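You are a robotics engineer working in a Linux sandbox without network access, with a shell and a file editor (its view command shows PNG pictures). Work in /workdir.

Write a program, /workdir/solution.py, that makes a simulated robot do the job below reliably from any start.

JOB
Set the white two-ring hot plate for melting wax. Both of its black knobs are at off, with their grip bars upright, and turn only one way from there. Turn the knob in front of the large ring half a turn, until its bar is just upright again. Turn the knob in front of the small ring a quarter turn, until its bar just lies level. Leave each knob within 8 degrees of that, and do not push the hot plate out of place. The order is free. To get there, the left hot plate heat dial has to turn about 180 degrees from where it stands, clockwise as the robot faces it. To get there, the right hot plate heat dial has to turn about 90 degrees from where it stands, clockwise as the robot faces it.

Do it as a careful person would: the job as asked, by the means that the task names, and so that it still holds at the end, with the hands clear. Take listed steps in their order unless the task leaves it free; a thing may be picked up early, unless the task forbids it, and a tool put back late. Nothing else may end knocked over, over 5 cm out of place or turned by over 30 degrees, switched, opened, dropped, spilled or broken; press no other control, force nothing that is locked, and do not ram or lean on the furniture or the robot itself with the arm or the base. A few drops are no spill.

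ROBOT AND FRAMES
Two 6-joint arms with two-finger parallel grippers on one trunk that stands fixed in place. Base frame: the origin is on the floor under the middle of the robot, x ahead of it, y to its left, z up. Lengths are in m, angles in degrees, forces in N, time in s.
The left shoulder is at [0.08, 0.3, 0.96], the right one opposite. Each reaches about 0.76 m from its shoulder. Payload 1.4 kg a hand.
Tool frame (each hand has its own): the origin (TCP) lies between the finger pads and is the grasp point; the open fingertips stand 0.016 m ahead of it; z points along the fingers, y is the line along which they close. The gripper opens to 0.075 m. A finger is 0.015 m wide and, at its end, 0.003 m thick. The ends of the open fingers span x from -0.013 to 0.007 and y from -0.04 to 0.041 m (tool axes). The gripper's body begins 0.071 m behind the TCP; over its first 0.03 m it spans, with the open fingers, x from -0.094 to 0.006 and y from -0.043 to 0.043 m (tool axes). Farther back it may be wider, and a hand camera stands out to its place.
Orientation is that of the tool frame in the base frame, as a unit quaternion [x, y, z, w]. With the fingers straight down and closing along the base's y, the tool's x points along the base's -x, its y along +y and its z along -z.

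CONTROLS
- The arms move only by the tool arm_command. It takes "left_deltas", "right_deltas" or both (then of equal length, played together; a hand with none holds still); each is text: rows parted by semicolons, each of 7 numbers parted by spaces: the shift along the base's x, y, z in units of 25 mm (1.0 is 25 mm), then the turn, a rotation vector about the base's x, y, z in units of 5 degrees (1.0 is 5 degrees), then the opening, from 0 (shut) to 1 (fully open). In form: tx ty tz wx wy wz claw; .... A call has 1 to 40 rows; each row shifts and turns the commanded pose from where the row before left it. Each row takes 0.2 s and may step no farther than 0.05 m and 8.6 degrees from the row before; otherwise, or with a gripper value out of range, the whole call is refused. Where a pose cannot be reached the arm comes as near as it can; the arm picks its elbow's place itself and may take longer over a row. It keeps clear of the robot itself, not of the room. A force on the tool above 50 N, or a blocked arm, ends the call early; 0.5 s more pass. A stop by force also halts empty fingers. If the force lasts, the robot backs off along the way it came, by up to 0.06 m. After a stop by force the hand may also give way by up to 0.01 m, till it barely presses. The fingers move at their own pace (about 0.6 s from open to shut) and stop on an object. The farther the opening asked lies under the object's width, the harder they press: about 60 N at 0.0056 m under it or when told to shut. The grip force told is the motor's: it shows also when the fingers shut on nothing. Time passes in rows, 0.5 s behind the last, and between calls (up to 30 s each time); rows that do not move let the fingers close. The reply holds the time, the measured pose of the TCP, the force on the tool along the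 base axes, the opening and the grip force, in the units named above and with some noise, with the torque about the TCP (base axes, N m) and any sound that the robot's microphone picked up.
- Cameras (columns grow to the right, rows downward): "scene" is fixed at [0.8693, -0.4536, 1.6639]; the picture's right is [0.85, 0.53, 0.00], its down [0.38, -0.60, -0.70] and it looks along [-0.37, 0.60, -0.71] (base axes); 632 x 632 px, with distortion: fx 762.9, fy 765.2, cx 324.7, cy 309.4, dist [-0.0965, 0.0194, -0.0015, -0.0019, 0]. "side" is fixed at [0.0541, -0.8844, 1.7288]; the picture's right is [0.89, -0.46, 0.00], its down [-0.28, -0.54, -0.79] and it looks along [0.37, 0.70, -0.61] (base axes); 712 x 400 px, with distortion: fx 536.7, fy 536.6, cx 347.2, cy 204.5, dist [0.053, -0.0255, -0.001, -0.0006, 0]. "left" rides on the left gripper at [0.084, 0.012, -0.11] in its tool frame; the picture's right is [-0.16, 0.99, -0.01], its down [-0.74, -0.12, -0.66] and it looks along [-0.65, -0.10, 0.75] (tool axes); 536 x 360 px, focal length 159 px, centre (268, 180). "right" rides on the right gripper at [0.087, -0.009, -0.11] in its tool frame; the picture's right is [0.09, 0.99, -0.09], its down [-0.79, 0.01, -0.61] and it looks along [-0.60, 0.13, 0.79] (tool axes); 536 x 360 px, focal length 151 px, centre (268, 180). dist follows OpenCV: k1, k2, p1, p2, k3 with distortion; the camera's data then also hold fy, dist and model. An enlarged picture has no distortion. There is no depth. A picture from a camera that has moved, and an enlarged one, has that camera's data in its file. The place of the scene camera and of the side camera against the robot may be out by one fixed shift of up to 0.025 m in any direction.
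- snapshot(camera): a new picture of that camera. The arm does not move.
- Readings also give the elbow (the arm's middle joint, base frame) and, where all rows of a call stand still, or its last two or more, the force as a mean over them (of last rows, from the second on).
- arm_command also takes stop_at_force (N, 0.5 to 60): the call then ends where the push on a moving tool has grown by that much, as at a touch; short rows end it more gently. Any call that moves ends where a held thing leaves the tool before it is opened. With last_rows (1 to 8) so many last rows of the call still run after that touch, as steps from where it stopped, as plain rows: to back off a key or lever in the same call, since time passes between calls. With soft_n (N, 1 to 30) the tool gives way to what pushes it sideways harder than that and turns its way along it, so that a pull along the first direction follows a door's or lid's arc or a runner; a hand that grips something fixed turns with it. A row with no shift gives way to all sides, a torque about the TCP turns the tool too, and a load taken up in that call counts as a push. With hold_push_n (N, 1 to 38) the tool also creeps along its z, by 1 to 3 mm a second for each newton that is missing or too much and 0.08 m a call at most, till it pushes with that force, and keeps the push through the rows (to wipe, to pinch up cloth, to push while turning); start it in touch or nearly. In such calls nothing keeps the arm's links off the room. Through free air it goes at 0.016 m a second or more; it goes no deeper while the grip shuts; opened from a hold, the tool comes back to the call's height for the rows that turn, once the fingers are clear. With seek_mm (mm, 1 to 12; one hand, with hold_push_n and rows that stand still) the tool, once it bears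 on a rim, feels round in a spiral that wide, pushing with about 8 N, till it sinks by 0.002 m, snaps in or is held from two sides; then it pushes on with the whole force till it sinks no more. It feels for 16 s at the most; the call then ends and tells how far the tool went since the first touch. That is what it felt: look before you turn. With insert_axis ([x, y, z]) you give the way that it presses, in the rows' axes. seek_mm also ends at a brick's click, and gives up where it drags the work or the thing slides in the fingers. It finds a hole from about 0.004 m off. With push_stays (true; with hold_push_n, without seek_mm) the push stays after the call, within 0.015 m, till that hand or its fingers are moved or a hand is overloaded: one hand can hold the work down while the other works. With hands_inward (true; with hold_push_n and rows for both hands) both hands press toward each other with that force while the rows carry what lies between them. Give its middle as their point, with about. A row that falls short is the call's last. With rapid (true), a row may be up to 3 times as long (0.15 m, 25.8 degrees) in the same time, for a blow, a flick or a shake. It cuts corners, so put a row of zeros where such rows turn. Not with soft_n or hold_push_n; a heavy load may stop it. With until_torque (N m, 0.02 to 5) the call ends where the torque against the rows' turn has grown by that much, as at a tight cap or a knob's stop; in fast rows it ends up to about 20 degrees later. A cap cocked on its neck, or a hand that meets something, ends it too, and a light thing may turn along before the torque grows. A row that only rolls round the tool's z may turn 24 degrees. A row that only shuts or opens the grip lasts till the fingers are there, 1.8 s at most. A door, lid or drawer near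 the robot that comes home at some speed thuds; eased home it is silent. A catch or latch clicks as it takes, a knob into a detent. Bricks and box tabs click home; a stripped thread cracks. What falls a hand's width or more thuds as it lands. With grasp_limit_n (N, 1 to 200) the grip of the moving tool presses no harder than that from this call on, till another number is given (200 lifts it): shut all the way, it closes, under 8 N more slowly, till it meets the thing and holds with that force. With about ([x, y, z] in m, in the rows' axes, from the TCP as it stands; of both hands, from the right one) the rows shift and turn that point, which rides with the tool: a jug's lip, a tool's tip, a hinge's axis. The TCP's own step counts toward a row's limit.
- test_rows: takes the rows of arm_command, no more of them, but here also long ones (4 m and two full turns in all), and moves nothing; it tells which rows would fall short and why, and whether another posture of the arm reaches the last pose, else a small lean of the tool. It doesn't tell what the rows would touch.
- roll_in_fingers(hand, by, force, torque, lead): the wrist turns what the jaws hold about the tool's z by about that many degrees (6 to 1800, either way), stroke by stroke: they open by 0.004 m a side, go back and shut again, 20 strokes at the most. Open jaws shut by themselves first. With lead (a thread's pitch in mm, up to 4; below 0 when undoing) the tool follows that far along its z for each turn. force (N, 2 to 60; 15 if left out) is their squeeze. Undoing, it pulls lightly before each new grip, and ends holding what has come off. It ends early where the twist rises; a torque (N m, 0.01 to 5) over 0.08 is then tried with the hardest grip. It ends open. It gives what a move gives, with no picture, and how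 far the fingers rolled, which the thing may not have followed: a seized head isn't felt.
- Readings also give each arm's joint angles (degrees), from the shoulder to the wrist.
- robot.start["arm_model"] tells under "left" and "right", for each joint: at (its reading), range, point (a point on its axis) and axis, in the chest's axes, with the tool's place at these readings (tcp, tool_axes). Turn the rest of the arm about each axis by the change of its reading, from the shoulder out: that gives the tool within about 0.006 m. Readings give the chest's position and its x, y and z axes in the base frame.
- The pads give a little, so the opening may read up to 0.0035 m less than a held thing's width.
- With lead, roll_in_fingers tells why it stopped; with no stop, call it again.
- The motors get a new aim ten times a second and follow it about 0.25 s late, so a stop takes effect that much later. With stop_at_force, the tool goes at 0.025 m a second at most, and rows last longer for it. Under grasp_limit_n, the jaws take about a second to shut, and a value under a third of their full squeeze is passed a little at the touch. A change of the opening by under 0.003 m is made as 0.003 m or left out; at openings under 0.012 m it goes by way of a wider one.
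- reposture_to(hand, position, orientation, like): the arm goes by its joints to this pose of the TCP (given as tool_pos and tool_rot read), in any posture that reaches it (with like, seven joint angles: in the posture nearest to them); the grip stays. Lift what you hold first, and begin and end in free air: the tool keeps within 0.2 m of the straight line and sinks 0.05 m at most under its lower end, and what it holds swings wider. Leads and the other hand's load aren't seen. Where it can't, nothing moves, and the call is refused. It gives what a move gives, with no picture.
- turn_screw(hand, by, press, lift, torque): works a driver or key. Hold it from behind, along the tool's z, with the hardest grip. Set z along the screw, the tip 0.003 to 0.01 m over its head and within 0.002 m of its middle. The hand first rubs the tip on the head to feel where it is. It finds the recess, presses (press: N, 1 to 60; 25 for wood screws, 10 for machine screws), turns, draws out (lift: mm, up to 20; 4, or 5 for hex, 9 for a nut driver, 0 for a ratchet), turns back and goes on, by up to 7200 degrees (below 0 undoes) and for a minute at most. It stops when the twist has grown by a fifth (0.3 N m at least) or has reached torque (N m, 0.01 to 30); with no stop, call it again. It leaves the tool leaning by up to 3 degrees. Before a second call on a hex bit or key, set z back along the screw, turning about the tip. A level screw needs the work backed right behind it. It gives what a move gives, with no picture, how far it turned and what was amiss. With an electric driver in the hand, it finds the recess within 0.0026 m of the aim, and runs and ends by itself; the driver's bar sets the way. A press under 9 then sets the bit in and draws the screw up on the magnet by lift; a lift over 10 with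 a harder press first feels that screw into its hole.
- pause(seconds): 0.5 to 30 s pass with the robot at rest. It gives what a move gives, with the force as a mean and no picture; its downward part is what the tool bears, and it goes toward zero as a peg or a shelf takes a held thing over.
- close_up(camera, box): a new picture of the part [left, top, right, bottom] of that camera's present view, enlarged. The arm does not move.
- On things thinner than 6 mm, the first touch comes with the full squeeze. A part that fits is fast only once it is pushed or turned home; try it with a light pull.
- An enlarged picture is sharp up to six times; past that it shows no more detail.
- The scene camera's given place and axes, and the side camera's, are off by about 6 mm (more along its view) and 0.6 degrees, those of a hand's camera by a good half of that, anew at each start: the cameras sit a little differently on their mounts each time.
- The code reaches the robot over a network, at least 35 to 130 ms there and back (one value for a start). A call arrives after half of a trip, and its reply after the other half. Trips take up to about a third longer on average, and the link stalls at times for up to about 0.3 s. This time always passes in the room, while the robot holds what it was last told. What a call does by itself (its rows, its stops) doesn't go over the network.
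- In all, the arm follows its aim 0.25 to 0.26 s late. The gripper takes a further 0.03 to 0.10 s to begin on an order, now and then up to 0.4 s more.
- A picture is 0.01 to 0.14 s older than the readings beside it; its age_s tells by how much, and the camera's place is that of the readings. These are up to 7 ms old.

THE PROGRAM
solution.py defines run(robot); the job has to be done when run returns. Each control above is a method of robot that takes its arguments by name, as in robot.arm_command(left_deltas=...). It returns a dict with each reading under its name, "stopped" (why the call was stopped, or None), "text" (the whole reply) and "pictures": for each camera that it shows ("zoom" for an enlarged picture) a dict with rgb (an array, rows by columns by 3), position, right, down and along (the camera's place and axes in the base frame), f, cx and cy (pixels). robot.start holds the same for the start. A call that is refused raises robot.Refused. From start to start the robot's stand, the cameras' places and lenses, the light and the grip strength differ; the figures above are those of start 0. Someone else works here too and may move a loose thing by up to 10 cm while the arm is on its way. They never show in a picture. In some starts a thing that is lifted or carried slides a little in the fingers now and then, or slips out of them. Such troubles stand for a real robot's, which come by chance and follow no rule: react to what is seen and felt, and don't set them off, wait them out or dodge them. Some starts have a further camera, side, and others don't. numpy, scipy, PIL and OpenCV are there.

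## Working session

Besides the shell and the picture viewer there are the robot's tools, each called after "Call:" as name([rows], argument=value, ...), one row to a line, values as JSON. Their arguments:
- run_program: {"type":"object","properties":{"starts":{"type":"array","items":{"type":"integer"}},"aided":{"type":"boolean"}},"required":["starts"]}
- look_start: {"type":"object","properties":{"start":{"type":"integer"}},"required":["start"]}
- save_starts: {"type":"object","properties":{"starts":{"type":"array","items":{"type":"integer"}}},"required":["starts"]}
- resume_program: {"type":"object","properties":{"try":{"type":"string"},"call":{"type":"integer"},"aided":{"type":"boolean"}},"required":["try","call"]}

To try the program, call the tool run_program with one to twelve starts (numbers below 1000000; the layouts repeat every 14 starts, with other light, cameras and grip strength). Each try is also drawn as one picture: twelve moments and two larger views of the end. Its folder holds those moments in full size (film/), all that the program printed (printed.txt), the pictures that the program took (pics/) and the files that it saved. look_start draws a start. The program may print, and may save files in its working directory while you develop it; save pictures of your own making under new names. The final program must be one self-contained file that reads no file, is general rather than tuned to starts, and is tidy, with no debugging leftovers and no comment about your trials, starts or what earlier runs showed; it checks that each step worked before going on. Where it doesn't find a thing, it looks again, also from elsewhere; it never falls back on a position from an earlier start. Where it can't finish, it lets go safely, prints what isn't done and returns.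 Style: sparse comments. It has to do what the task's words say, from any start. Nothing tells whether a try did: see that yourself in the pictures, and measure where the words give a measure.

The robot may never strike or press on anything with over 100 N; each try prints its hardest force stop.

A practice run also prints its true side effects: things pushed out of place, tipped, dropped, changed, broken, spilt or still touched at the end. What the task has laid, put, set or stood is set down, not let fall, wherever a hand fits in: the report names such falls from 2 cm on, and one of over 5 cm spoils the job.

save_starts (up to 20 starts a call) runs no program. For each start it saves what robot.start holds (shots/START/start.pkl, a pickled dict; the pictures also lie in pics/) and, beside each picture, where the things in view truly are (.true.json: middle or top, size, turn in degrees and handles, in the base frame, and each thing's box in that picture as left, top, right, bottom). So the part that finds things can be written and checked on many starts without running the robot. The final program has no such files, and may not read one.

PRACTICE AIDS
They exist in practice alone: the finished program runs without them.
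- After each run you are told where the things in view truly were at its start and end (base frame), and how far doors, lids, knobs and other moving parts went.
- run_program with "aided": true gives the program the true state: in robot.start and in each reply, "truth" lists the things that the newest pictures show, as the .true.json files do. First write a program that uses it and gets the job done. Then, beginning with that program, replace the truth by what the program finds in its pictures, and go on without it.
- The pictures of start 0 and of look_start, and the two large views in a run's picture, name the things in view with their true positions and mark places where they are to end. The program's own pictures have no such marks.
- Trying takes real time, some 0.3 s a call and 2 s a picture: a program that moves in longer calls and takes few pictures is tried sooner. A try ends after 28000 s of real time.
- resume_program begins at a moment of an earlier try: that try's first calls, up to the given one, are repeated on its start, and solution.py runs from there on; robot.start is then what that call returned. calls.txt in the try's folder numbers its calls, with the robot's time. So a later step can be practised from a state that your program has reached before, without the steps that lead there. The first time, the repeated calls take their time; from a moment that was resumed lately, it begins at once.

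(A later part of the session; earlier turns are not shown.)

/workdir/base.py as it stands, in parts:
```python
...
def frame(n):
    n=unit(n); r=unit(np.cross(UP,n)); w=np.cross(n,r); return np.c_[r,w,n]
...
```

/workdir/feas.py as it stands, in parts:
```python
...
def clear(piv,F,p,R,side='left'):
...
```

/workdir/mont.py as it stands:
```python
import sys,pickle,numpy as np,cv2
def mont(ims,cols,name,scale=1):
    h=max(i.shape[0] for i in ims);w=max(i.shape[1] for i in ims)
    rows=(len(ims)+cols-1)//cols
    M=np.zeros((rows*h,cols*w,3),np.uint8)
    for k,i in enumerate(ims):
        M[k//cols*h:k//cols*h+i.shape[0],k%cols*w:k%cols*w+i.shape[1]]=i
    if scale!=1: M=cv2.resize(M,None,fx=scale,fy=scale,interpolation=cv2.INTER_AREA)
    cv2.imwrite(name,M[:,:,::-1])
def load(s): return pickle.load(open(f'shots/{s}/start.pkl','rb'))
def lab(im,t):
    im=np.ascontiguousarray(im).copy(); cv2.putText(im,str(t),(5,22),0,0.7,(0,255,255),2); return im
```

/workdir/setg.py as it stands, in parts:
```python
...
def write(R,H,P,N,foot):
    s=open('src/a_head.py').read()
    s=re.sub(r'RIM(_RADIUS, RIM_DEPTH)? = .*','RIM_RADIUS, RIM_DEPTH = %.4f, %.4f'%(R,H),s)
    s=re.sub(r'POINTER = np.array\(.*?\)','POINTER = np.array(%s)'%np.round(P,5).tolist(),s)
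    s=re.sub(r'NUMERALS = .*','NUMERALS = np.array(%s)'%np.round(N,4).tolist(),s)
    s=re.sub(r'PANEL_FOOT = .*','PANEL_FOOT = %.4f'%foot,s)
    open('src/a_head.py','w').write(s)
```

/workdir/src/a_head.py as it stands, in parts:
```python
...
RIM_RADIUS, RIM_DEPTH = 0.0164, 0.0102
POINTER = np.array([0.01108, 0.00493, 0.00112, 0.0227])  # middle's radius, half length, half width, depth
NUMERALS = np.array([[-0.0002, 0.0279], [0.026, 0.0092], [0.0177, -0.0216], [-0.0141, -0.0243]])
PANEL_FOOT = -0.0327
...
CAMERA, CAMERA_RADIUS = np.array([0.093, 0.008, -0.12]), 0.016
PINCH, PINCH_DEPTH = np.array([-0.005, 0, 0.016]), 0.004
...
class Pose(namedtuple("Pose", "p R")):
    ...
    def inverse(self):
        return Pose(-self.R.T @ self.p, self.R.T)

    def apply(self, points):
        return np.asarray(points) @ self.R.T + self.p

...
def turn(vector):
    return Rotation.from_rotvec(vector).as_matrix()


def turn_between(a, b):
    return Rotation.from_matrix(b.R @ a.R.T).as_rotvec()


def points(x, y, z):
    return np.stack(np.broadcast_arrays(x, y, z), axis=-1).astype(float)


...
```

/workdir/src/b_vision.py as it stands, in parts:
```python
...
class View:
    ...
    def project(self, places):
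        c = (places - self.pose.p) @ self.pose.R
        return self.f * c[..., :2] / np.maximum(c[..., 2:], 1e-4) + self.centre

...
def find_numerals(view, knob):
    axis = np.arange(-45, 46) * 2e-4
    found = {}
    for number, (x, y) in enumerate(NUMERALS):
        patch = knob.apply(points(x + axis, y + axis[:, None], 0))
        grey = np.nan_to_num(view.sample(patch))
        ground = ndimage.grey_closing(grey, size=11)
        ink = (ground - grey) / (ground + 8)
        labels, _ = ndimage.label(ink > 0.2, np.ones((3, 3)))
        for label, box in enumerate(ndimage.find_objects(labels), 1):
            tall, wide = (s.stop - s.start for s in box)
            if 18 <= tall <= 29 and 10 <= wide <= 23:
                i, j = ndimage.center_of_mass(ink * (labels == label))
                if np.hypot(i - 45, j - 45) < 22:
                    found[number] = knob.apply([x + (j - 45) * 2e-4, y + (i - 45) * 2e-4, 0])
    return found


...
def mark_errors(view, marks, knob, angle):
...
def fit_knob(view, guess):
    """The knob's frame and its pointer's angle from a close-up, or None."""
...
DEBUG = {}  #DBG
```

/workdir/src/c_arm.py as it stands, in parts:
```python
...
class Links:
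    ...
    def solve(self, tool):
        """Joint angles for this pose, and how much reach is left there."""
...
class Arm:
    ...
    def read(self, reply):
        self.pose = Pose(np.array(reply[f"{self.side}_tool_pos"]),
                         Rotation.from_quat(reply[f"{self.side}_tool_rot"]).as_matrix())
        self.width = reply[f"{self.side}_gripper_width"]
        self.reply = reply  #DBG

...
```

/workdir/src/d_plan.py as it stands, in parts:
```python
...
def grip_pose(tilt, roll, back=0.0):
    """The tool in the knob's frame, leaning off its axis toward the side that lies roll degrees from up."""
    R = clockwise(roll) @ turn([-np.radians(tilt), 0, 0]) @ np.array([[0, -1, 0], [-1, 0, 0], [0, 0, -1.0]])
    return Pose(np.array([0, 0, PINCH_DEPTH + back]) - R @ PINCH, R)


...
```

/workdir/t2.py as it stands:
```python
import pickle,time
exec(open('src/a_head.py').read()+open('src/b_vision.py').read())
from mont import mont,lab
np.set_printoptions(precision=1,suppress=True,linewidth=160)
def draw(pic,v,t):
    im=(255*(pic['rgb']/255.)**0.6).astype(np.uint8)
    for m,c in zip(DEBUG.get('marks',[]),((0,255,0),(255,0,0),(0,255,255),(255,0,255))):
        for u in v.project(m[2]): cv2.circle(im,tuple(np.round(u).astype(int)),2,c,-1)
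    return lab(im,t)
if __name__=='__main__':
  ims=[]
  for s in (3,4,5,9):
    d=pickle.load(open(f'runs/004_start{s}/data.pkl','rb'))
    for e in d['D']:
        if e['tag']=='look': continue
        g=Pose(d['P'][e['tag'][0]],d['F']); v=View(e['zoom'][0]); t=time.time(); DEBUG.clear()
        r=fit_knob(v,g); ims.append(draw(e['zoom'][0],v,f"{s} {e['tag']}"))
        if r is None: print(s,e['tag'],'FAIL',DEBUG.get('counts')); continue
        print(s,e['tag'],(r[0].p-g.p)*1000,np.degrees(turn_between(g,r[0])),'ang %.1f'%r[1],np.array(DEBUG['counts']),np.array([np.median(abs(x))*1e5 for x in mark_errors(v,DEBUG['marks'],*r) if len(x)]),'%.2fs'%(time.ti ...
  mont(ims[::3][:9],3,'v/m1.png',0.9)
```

```bash
cd /workdir && ls runs/010_start0/film | head -30; cat > t8.py <<'E'
import pickle,sys,json,glob
exec(''.join(open('src/'+f).read() for f in ('a_head.py','b_vision.py','c_arm.py','d_plan.py')))
import base
np.set_printoptions(precision=1,suppress=True,linewidth=160)
D=pickle.load(open(sys.argv[1]+'/data.pkl','rb'))
for i,e in enumerate(D[:int(sys.argv[2])]):
    if not e['fit'] or not e['truth']: continue
    K=Pose(np.array(e['truth']['pivot']),base.frame(e['truth']['axis'])); T=K@Pose(*e['fit'][0]).inverse()@Pose(*e['tool'])
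    c=T.apply(CAMERA); print(i,e['roll'] and round(e['roll']),'cam r %.0f h %.0f'%(1000*np.hypot(*(c[:2]-[0.563,0.163])),1000*(c[2]-0.934)),end=' | ')
E
python t8.py runs/010_start0 44
```

```text
00_0s.png
01_17s.png
02_40s.png
03_59s.png
04_83s.png
05_99s.png
06_124s.png
07_146s.png
08_185s.png
09_219s.png
10_273s.png
11_305s.png
0 None cam r 105 h 71 | 1 None cam r 100 h 49 | 2 55 cam r 98 h 32 | 3 80 cam r 104 h 58 | 4 80 cam r 106 h 50 | 5 55 cam r 102 h 28 | 6 55 cam r 102 h 25 | 7 55 cam r 104 h 27 | 8 80 cam r 106 h 55 | 9 55 cam r 101 h 26 | 10 55 cam r 106 h 27 | 11 80 cam r 101 h 58 | 12 55 cam r 106 h 23 | 13 55 cam r 102 h 28 | 14 55 cam r 103 h 27 | 15 55 cam r 104 h 24 | 16 80 cam r 105 h 55 | 17 55 cam r 99 h 24 | 18 55 cam r 104 h 24 | 19 55 cam r 106 h 26 | 20 80 cam r 100 h 58 | 21 55 cam r 105 h 28 | 22 55 cam r 102 h 23 | 23 55 cam r 105 h 29 | 24 80 cam r 103 h 58 | 25 55 cam r 102 h 26 | 26 55 cam r 103 h 26 | 27 80 cam r 102 h 59 | 28 55 cam r 102 h 29 | 29 55 cam r 105 h 27 | 30 55 cam r 104 h 25 | 31 80 cam r 101 h 57 | 32 55 cam r 99 h 30 | 33 55 cam r 102 h 25 | 34 55 cam r 106 h 28 | 35 55 cam r 104 h 25 | 36 73 cam r 100 h 49 | 37 None cam r 140 h 82 | 38 None cam r 159 h 56 | 39 50 cam r 153 h 41 | 40 75 cam r 153 h 60 | 41 75 cam r 162 h 58 | 42 55 cam r 159 h 46 | 43 55 cam r 161 h 45 | 
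```

```bash
cd /workdir && python - <<'E'
import cv2,glob,numpy as np
from mont import *
F=sorted(glob.glob('runs/010_start0/film/*'))
ims=[lab(cv2.resize(cv2.imread(f)[130:450,250:570,::-1],None,fx=1.6,fy=1.6,interpolation=cv2.INTER_CUBIC),f[-11:]) for f in F]
print(cv2.imread(F[0]).shape)
mont([ims[i] for i in (0,2,3,4,6,9)],3,'v/m1.png')
E
```

```text
(400, 640, 3)
```

View /workdir/v/m1.png

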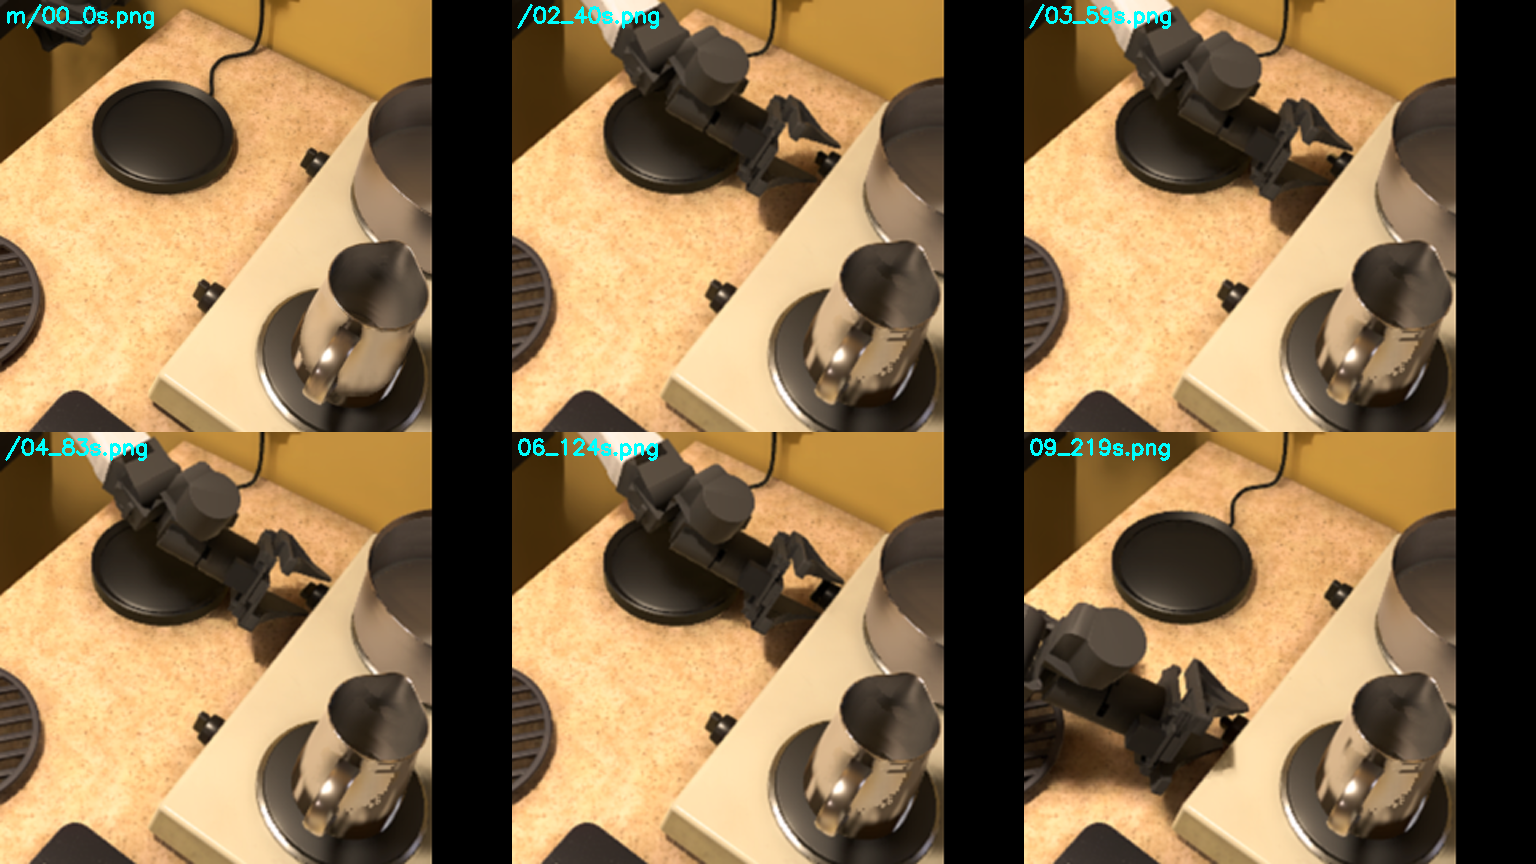

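```bash
cd /workdir && cat > show.py <<'E'
import pickle,sys
exec(''.join(open('src/'+f).read() for f in ('a_head.py','b_vision.py')))
from mont import mont,lab
np.set_printoptions(precision=1,suppress=True,linewidth=160)
def view(e): return View(e['picture'],e['tool'][1]@e['mount'])
if __name__=='__main__':
  ims=[]
  for a in sys.argv[1:]:
    run,idx=a.split(':'); D=pickle.load(open(f'runs/{run}/data.pkl','rb'))
    for i in map(int,idx.split(',')):
        e=D[i]; v=view(e); DEBUG.clear(); r=fit_knob(v,Pose(*e['guess']))
        im=(255*(e['picture']['rgb']/255.)**0.6).astype(np.uint8)
        if 'marks' in DEBUG:
            E=mark_errors(v,DEBUG['marks'],*r) if r else [np.zeros(len(m[0])) for m in DEBUG['marks']]
            for m,er in zip(DEBUG['marks'],E):
                for u,x in zip(v.project(m[2]),er): cv2.circle(im,tuple(np.round(u).astype(int)),2,(0,255,0) if abs(x)<4e-4 else (255,0,0),-1)
            print(run,i,r and round(r[1],1),e['truth'] and 210-e['truth']['now'],np.array(DEBUG['counts']),E[3]*1e3)
        ims.append(lab(im,i))
  mont(ims,3,'v/m1.png')
E
python show.py 010_start0:17,18,20,29,31,44
```

```text
010_start0 17 70.8 70.19999999999999 [29 23 19  7] [-0.  -0.2  0.   0.1 -0.3  0.6 -0.   0.3]
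010_start0 18 69.6 70.19999999999999 [30 23 14  3] [-0.  1. -0.  0.]
010_start0 20 91.2 92.7 [29 23  9  6] [-0.4  0.   0.  -0.  -0.  -0.1]
010_start0 29 139.1 140.3 [26 23 18  5] [-0.  -1.  -0.   0.1 -0.   0. ]
010_start0 31 161.9 163.1 [29 23  9  7] [-0.4 -0.1 -0.   0.1  0.  -0.  -0.2  0. ]
010_start0 44 20.7 20.0 [39 23 10  7] [-0.  -0.   0.   0.   0.1  1.  -0.   0.1]
```

View /workdir/v/m1.png

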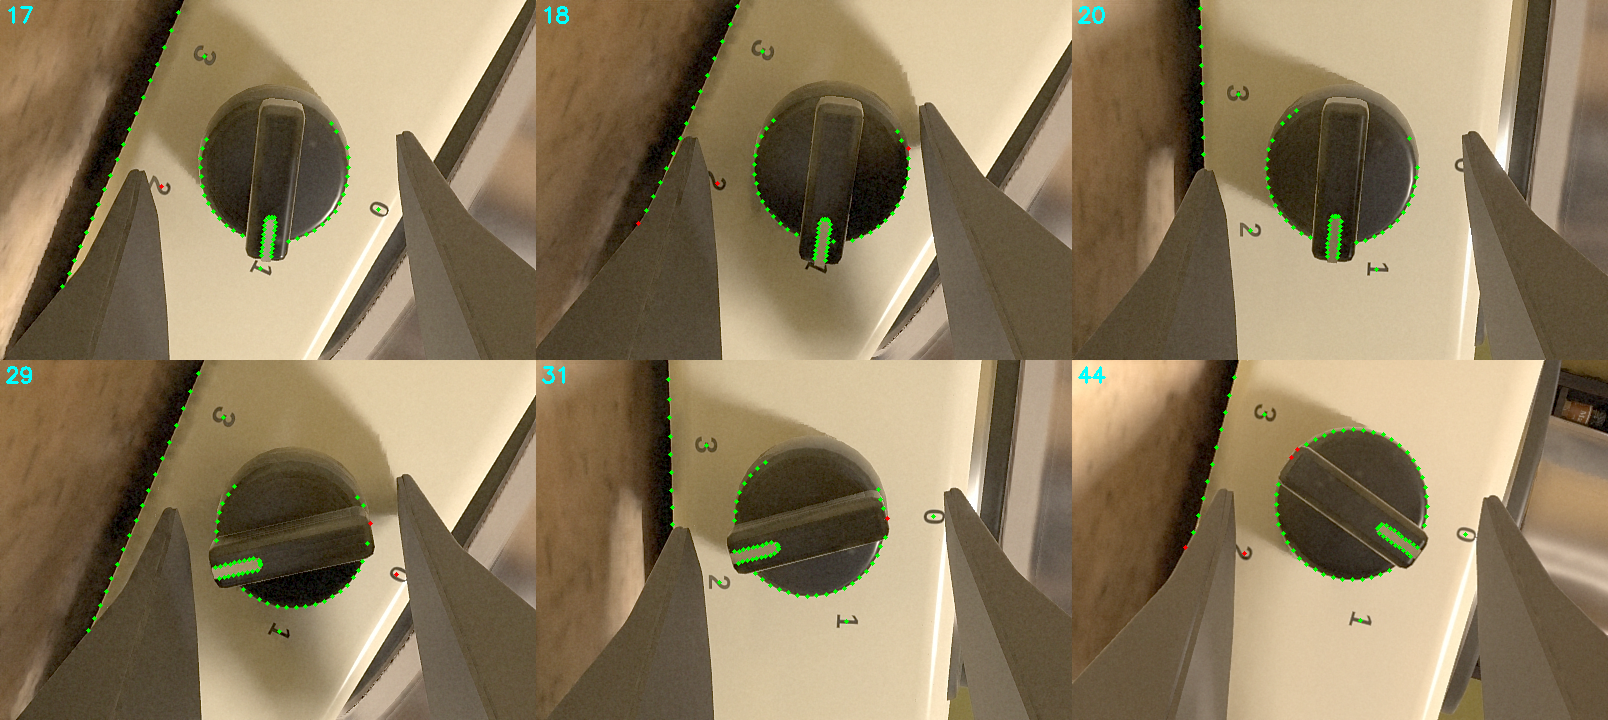

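```bash
cd /workdir && cat t3.py setg.py && python - <<'E'
s=open('/workdir/src/b_vision.py').read()
s=s.replace('''            if 18 <= tall <= 29 and 10 <= wide <= 23:
                i, j = ndimage.center_of_mass(ink * (labels == label))
                if np.hypot(i - 45, j - 45) < 22:
''','''            if 18 <= tall <= 29 and 10 <= wide <= 23:
                i, j = ndimage.center_of_mass(ink * (labels == label))
                beside = ground[ndimage.binary_dilation(labels == label, iterations=3)]
                if np.hypot(i - 45, j - 45) < 22 and beside.min() > 0.6 * np.median(beside):
''')
open('/workdir/src/b_vision.py','w').write(s)
E
python show.py 010_start0:17,18,20,29,31,44
```

```text
exec(open('t2.py').read().split("if __name__")[0])
from scipy.sparse import lil_matrix
np.set_printoptions(precision=2)
O=[]
for s in (3,4,5,9):
    d=pickle.load(open(f'runs/004_start{s}/data.pkl','rb'))
    for e in d['D']:
        if e['tag']=='look':
            if not e['zoom']: continue
            out=[]
            for i in(0,1):
                v=View(e['zoom'][i]); best=None
                for du in(-.03,0,.03):
                  for dv in(-.03,0,.03):
                    r=fit_knob(v,Pose(d['P'][i]+[0,du,dv],d['F']))
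                    if r and (best is None or sum(DEBUG['counts'])>best[0]): best=(sum(DEBUG['counts']),r,DEBUG['counts'])
                if best: out.append(best[1][0].p); print(s,i,np.array(best[2]),(best[1][0].p-d['P'][i])*1000,np.linalg.norm(best[1][0].p-v.pose.p)/np.linalg.norm(d['P'][i]-v.pose.p))
            if len(out)==2: print('spacing',np.linalg.norm(out[0]-out[1]))
            continue
        g=Pose(d['P'][e['tag'][0]],d['F']); v=View(e['zoom'][0]); r=fit_knob(v,g)
        if r: O.append((v,DEBUG['marks'],r[0],g))
def setg(x):
    global PANEL_FOOT,RIM_RADIUS,RIM_DEPTH
    NUMERALS[0,0],RIM_RADIUS,RIM_DEPTH=x[:3]*1e-3; NUMERALS[1:]=x[3:9].reshape(3,2)*1e-3; PANEL_FOOT=x[9]*1e-3
x0=np.r_[NUMERALS[0,0],RIM_RADIUS,RIM_DEPTH,NUMERALS[1:].ravel(),PANEL_FOOT,0,0,0]*1e3; N0=NUMERALS.copy(); ng=len(x0)
def res(x):
    setg(x); out=[]
    for i,(v,m,k,g) in enumerate(O):
        y=x[ng+6*i:ng+6*i+6]; k=Pose(k.p+y[:3]*1e-3,turn(np.radians(y[3:]))@k.R)
        P=m[0][1]*RIM_RADIUS+points(0,0,np.where(m[0][0][:,2]>0.005,RIM_DEPTH,0.001))
        nid=np.linalg.norm(m[3][0][:,None,:2]-N0,axis=2).argmin(1) if len(m[3][0]) else []
        mm=[(P,*m[0][1:]),(m[1][0]+np.array([0,x[10],x[11]])*1e-3-m[1][1]*[x[12]*1e-3,0,0],*m[1][1:]),(points(m[2][0][:,0],PANEL_FOOT,0),*m[2][1:]),(points(*NUMERALS[nid].T,0),*m[3][1:])]
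        out+=[w*np.arcsinh(e/1.5e-4) for e,w in zip(mark_errors(v,mm,k,0),(1,1,1,3))]+[np.degrees(turn_between(g,k))/4]
    return np.concatenate(out)
r=least_squares(res,np.r_[x0,np.zeros(6*len(O))],loss='soft_l1',max_nfev=15)
print(x0,r.x[:ng],np.sqrt(np.diag(np.linalg.inv(r.jac.T@r.jac)))[:ng]*0.4,sep='\n')

import sys
from setg import write
if len(sys.argv)>1:
    k=float(sys.argv[1]); x=r.x; setg(x); write(RIM_RADIUS*k,RIM_DEPTH*k,(POINTER+np.array([x[10],0,x[12],x[11]])*1e-3)*k,NUMERALS*k,PANEL_FOOT*k)
import re,numpy as np
def write(R,H,P,N,foot):
    s=open('src/a_head.py').read()
    s=re.sub(r'RIM(_RADIUS, RIM_DEPTH)? = .*','RIM_RADIUS, RIM_DEPTH = %.4f, %.4f'%(R,H),s)
    s=re.sub(r'POINTER = np.array\(.*?\)','POINTER = np.array(%s)'%np.round(P,5).tolist(),s)
    s=re.sub(r'NUMERALS = .*','NUMERALS = np.array(%s)'%np.round(N,4).tolist(),s)
    s=re.sub(r'PANEL_FOOT = .*','PANEL_FOOT = %.4f'%foot,s)
    open('src/a_head.py','w').write(s)
010_start0 17 70.7 70.19999999999999 [29 23 19  4] [-0.  -0.  -0.   0.3]
010_start0 18 69.6 70.19999999999999 [30 23 14  3] [-0.  1. -0.  0.]
010_start0 20 91.2 92.7 [29 23  9  6] [-0.4  0.   0.  -0.  -0.  -0.1]
010_start0 29 139.1 140.3 [26 23 18  4] [-0.   0.1  0.   0. ]
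010_start0 31 161.6 163.1 [29 23  9  6] [-0.2  0.   0.  -0.  -0.  -0. ]
010_start0 44 20.4 20.0 [39 23 10  4] [-0.   0.   0.   0.1]
```

```bash
cd /workdir && cat > t9.py <<'E'
import glob
exec(open('show.py').read().split("if __name__")[0])
from scipy.sparse import lil_matrix
np.set_printoptions(precision=2)
O=[]
for run in sorted(glob.glob(sys.argv[1])):
    for e in pickle.load(open(run+'/data.pkl','rb')):
        if not e['truth'] or not e['fit']: continue
        v=view(e); g=Pose(*e['guess']); r=fit_knob(v,g)
        if r: O.append((v,DEBUG['marks'],r[0],g,210-e['truth']['now'],r[1]))
A=np.array([o[4:] for o in O]); er=A[:,1]-A[:,0]
for lo in range(0,200,30):
    m=(A[:,0]>=lo-15)&(A[:,0]<lo+15)
    if m.any(): print(lo,m.sum(),'%.2f %.2f max %.2f'%(er[m].mean(),er[m].std(),abs(er[m]).max()))
def setg(x):
    global PANEL_FOOT,RIM_RADIUS,RIM_DEPTH
    NUMERALS[0,0],RIM_RADIUS,RIM_DEPTH=x[:3]*1e-3; NUMERALS[1:]=x[3:9].reshape(3,2)*1e-3; PANEL_FOOT=x[9]*1e-3
x0=np.r_[NUMERALS[0,0],RIM_RADIUS,RIM_DEPTH,NUMERALS[1:].ravel(),PANEL_FOOT,0,0,0]*1e3; N0=NUMERALS.copy(); ng=len(x0)
def parts(x):
    setg(x); out=[]
    for i,(v,m,k,g,a,_) in enumerate(O):
        y=x[ng+6*i:ng+6*i+6]; k=Pose(k.p+y[:3]*1e-3,turn(np.radians(y[3:]))@k.R)
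        P=m[0][1]*RIM_RADIUS+points(0,0,np.where(m[0][0][:,2]>0.005,RIM_DEPTH,0.001))
        nid=np.linalg.norm(m[3][0][:,None,:2]-N0,axis=2).argmin(1) if len(m[3][0]) else []
        mm=[(P,*m[0][1:]),(m[1][0]+np.array([0,x[10],x[11]])*1e-3-m[1][1]*[x[12]*1e-3,0,0],*m[1][1:]),(points(m[2][0][:,0],PANEL_FOOT,0),*m[2][1:]),(points(*NUMERALS[nid].T,0),*m[3][1:])]
        out.append(np.concatenate([w*np.arcsinh(e/1.5e-4) for e,w in zip(mark_errors(v,mm,k,a),(1,1,1,3))]+[np.degrees(turn_between(g,k))/4]))
    return out
X=np.r_[x0,np.zeros(6*len(O))]
for it in range(8):
    p0=parts(X); r0=np.concatenate(p0); own=np.concatenate([[i]*len(p) for i,p in enumerate(p0)]); J=np.zeros((len(r0),len(X)))
    for j in range(ng):
        d=np.zeros(len(X)); d[j]=1e-3; J[:,j]=(np.concatenate(parts(X+d))-r0)/1e-3
    for j in range(6):
        d=np.zeros(len(X)); d[ng+j::6]=1e-3; J[np.arange(len(r0)),ng+6*own+j]=(np.concatenate(parts(X+d))-r0)/1e-3
    w=1/np.sqrt(1+r0**2); H=J.T@(J*w[:,None]); X-=0.8*np.linalg.solve(H,J.T@(w*r0))
print(x0,X[:ng],np.sqrt(np.diag(np.linalg.inv(H)))[:ng]*0.4,np.median(abs(r0)),sep='\n')
from setg import write
if len(sys.argv)>2:
    k=float(sys.argv[2]); x=X; setg(x); write(RIM_RADIUS*k,RIM_DEPTH*k,(POINTER+np.array([x[10],0,x[12],x[11]])*1e-3)*k,NUMERALS*k,PANEL_FOOT*k)
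E
time python t9.py 'runs/010*'
```

```text
0 40 0.14 0.44 max 0.87
30 15 0.08 0.56 max 1.42
60 27 -0.42 0.65 max 1.48
90 16 -0.37 0.56 max 1.50
120 3 -0.88 0.63 max 1.35
150 17 -1.15 0.54 max 2.43
180 3 -0.45 0.25 max 0.76
[ -0.2  16.4  10.2  26.    9.2  17.7 -21.6 -14.1 -24.3 -32.7   0.    0.    0. ]
[ -0.22  16.14  11.84  25.91   9.33  17.66 -21.41 -13.93 -23.97 -32.4   -0.2    2.74  -0.01]
[0.   0.   0.04 0.01 0.   0.01 0.01 0.01 0.01 0.01 0.01 0.07 0.  ]
0.2626516630652156
real	0m25.998s
user	0m27.140s
sys	0m0.468s
```

```bash
cd /workdir && python t9.py 'runs/010*' 1 >/dev/null; python t9.py 'runs/010*' 1 | tail -4;  python t9.py 'runs/010*' 1; grep -E "^(RIM|POINTER|NUMERALS|PANEL_FOOT)" src/a_head.py; cat > t10.py <<'E'
exec(open('show.py').read().split("if __name")[0])
D=pickle.load(open(f'runs/{sys.argv[1]}/data.pkl','rb')); ref=None
for i,e in enumerate(D[int(sys.argv[2]):int(sys.argv[3])]):
    v=view(e); g=Pose(*e['guess']); r=fit_knob(v,g)
    if not r: print(i,'none',DEBUG['counts']); continue
    if ref is None: ref=r[0]
    print(i,e['roll'] and round(e['roll']),ref.inverse().apply(r[0].p)*1e3,np.degrees(turn_between(ref,r[0]))@ref.R,'pinch',r[0].inverse().apply(Pose(*e['tool']).apply(PINCH))*1e3,'%.1f'%(r[1]-210+e['truth']['now']),np.array(DEBUG['counts']))
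E
python t10.py 010_start0 0 28
```

```text
[ -0.2  16.1  11.8  25.9   9.3  17.7 -21.4 -13.9 -24.  -32.4   0.    0.    0. ]
[ -0.22  16.12  11.97  25.91   9.34  17.66 -21.41 -13.92 -23.95 -32.39  -0.01   0.17   0.  ]
[0.   0.   0.04 0.01 0.   0.01 0.01 0.01 0.01 0.01 0.01 0.07 0.  ]
0.26304219159163933
0 40 -0.18 0.47 max 1.17
30 15 -0.03 0.55 max 1.33
60 27 -0.14 0.60 max 1.13
90 16 0.02 0.40 max 0.70
120 3 0.12 0.50 max 0.81
150 17 -0.50 0.45 max 1.54
180 3 -0.07 0.22 max 0.24
[ -0.2  16.1  12.   25.9   9.3  17.7 -21.4 -13.9 -24.  -32.4   0.    0.    0. ]
[ -0.22  16.12  11.99  25.91   9.34  17.66 -21.41 -13.92 -23.95 -32.39  -0.01   0.03   0.  ]
[0.   0.   0.04 0.01 0.   0.01 0.01 0.01 0.01 0.01 0.01 0.07 0.  ]
0.26279988805588683
RIM_RADIUS, RIM_DEPTH = 0.0161, 0.0120
POINTER = np.array([0.01086, 0.00493, 0.00111, 0.02564])  # middle's radius, half length, half width, depth
NUMERALS = np.array([[-0.0002, 0.0279], [0.0259, 0.0093], [0.0177, -0.0214], [-0.0139, -0.0239]])
PANEL_FOOT = -0.0324
0 None [0. 0. 0.] [0. 0. 0.] pinch [ 6.8 14.9 99.4] -0.1 [42 23 23  8]
1 None [-0.1  2.3 -0. ] [-0.2 -0.1 -0. ] pinch [ 0.4  4.1 52.9] 0.1 [31 23 14  6]
2 55 [ 3.1  2.3 -0.7] [-0.6 -0.2  0.2] pinch [-3.4 -0.2 29. ] 0.4 [30 21 18  6]
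3 80 [ 7.6  1.9 -2.9] [ 0.1 -0.5 -0.4] pinch [-2.9  1.2 30.4] -0.7 [26 22 10  6]
4 80 [ 7.5  2.1 -3.2] [ 0.1 -0.5 -0.4] pinch [ 0.3 -1.7 27.9] -0.5 [27 23 10  6]
5 55 [ 6.   2.6 -0.3] [-0.5 -0.3  0.1] pinch [-1.3  1.2 28.6] 0.4 [28 21 21  6]
6 55 [1.4 4.7 0.6] [-0.3  0.1  0.2] pinch [ 4.1 -1.9  3.4] -0.0 [28 23 16  5]
7 55 [1.8 4.7 0.6] [-0.1  0.   0.2] pinch [-0.7 -0.8  4.3] 0.1 [27 23 16  4]
8 80 [ 7.4  2.7 -2.8] [ 0.4 -0.5 -0.2] pinch [-3.6 -2.  28.8] -0.3 [26 23 11  6]
9 55 [ 3.   3.2 -0.5] [-0.6 -0.3  0.1] pinch [-0.4  1.4 29.7] 0.8 [28 23 21  6]
10 55 [1.5 5.1 1.4] [ 0.  -0.   0.3] pinch [ 1.4 -1.5  2.5] 0.4 [31 23 17  4]
11 80 [ 7.5  2.7 -2.9] [ 0.5 -0.6 -0.3] pinch [-0.7  0.2 31.1] -0.3 [32 23 10  6]
12 55 [ 3.6  3.1 -0.5] [-0.9 -0.3  0. ] pinch [-3.1 -0.3 30.3] 1.1 [30 23 18  6]
13 55 [2.8 6.  2.4] [ 0.  -0.2  0.3] pinch [ 1.  -3.   2.2] 0.6 [31 23 15  4]
14 55 [ 2.4  4.1 -0.5] [-0.4 -0.3  0.2] pinch [0. 1. 7.] 0.8 [29 23 19  6]
15 55 [1.8 4.9 0.8] [-0.2 -0.1  0.2] pinch [ 0.5 -0.4  2.5] 0.5 [30 23 18  4]
16 80 [ 7.2  2.6 -2.7] [ 0.3 -0.5 -0.3] pinch [-1.3 -3.6 30.1] -0.4 [30 23 14  6]
17 55 [ 3.1  3.1 -0.6] [-0.9 -0.4  0.1] pinch [-0.5 -0.5 29.1] 1.1 [31 23 19  4]
18 55 [1.2 5.6 1.6] [-0.3 -0.   0.2] pinch [ 1.  -4.1  2.4] 0.3 [31 23 13  3]
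19 55 [2.3 5.8 0.2] [-0.1 -0.3  0.3] pinch [-0.8 -0.7  5.3] 0.2 [31 23 17  2]
20 80 [ 7.3  2.8 -2.8] [ 0.5 -0.8 -0.3] pinch [ 0.3  1.  27.3] -0.6 [34 23  9  6]
21 55 [ 3.3  2.6 -0.3] [-0.6  0.   0.1] pinch [-0.8  4.1 29. ] 0.6 [32 23 21  6]
22 55 [1.9 5.5 1.3] [-0.4 -0.1  0.1] pinch [ 1.9 -3.7  1.9] -0.1 [30 23 15  3]
23 55 [2.6 4.9 0.2] [-0.1  0.1  0.2] pinch [0.5 0.9 5. ] -0.2 [30 23 19  2]
24 80 [ 7.2  2.8 -2.7] [ 0.  -0.4 -0.2] pinch [-0.5  3.1 29.9] -0.2 [31 23  8  8]
25 55 [ 3.2  2.8 -0.4] [-0.8  0.   0.1] pinch [-1.5  0.6 30.3] 0.9 [29 23 19  6]
26 55 [2.7 5.7 1.7] [-0.3 -0.   0.1] pinch [ 1.  -1.8  2.7] 0.0 [28 23 16  4]
27 80 [ 7.6  2.9 -2.7] [ 0.6 -0.8 -0.3] pinch [ 0.2  2.7 29.2] -1.1 [29 23 10  6]
```

```bash
cd /workdir && cat > t11.py <<'E'
import types
exec(open('show.py').read().split("if __name")[0]); exec(open('src/c_arm.py').read()+open('src/d_plan.py').read())
from mont import load; import base
A=Arm(types.SimpleNamespace(start=load(0)),'left')
D=pickle.load(open(f'runs/010_start0/data.pkl','rb'))
for e in D[:9:2]:
    r=fit_knob(view(e),Pose(*e['guess']))[0]; K=Pose(np.array(e['truth']['pivot']),base.frame([-0.978,0.104,0.18]))
    print((r.p-K.p)*1e3,np.degrees(turn_between(K,r)),[round(1e3*A.links.solve(k@grip_pose(21,50))[1]) for k in (K,r,Pose(*e['fit'][0]))])
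for al in (14,16,18,20,22,24):
    print(al,[round(1e3*A.links.solve(r@grip_pose(al,t))[1]) for t in range(-80,91,10)])
E
python t11.py; python - <<'E'
import cv2
from mont import *
import os
os.chdir('/workdir')
ims=[]
for f in ('runs/010_start0/film/05_99s.png','runs/010_start0/film/07_146s.png'):
    ims.append(cv2.resize(cv2.imread(f)[160:340,320:510,::-1],None,fx=4,fy=4,interpolation=cv2.INTER_CUBIC))
mont([(255*(i/255.)**0.6).astype('uint8') for i in ims],2,'v/m1.png')
E
```

```text
[  9.2828   6.5151 -11.9103] [ 0.0264  1.744  -0.2739] [11, 2, 2]
[10.1422  3.3377 -9.8045] [-0.1013  2.3534 -0.4081] [11, -2, -4]
[ 12.038   -1.3365 -10.5325] [ 0.2692  1.6376 -0.7986] [11, -2, -2]
[ 9.4995  5.085  -7.2208] [-0.1131  2.0795 -0.0919] [11, -1, -4]
[11.7072 -1.1468 -9.8373] [ 0.0992  1.291  -0.771 ] [11, 0, 0]
14 [42, 36, 31, 26, 22, 18, 15, 13, 12, 12, 13, 15, 18, 21, 26, 31, 36, 41]
16 [38, 32, 26, 21, 16, 11, 8, 6, 5, 5, 6, 8, 11, 16, 20, 26, 31, 37]
18 [34, 27, 21, 15, 9, 5, 1, -1, -3, -3, -1, 1, 5, 9, 15, 21, 27, 33]
20 [29, 22, 15, 9, 3, -2, -6, -9, -10, -10, -9, -6, -2, 3, 9, 15, 22, 28]
22 [24, 17, 10, 2, -4, -9, -14, -16, -18, -18, -16, -13, -9, -4, 3, 10, 17, 24]
24 [20, 12, 4, -4, -11, -17, -21, -24, -26, -26, -24, -21, -16, -11, -4, 4, 12, 19]
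```

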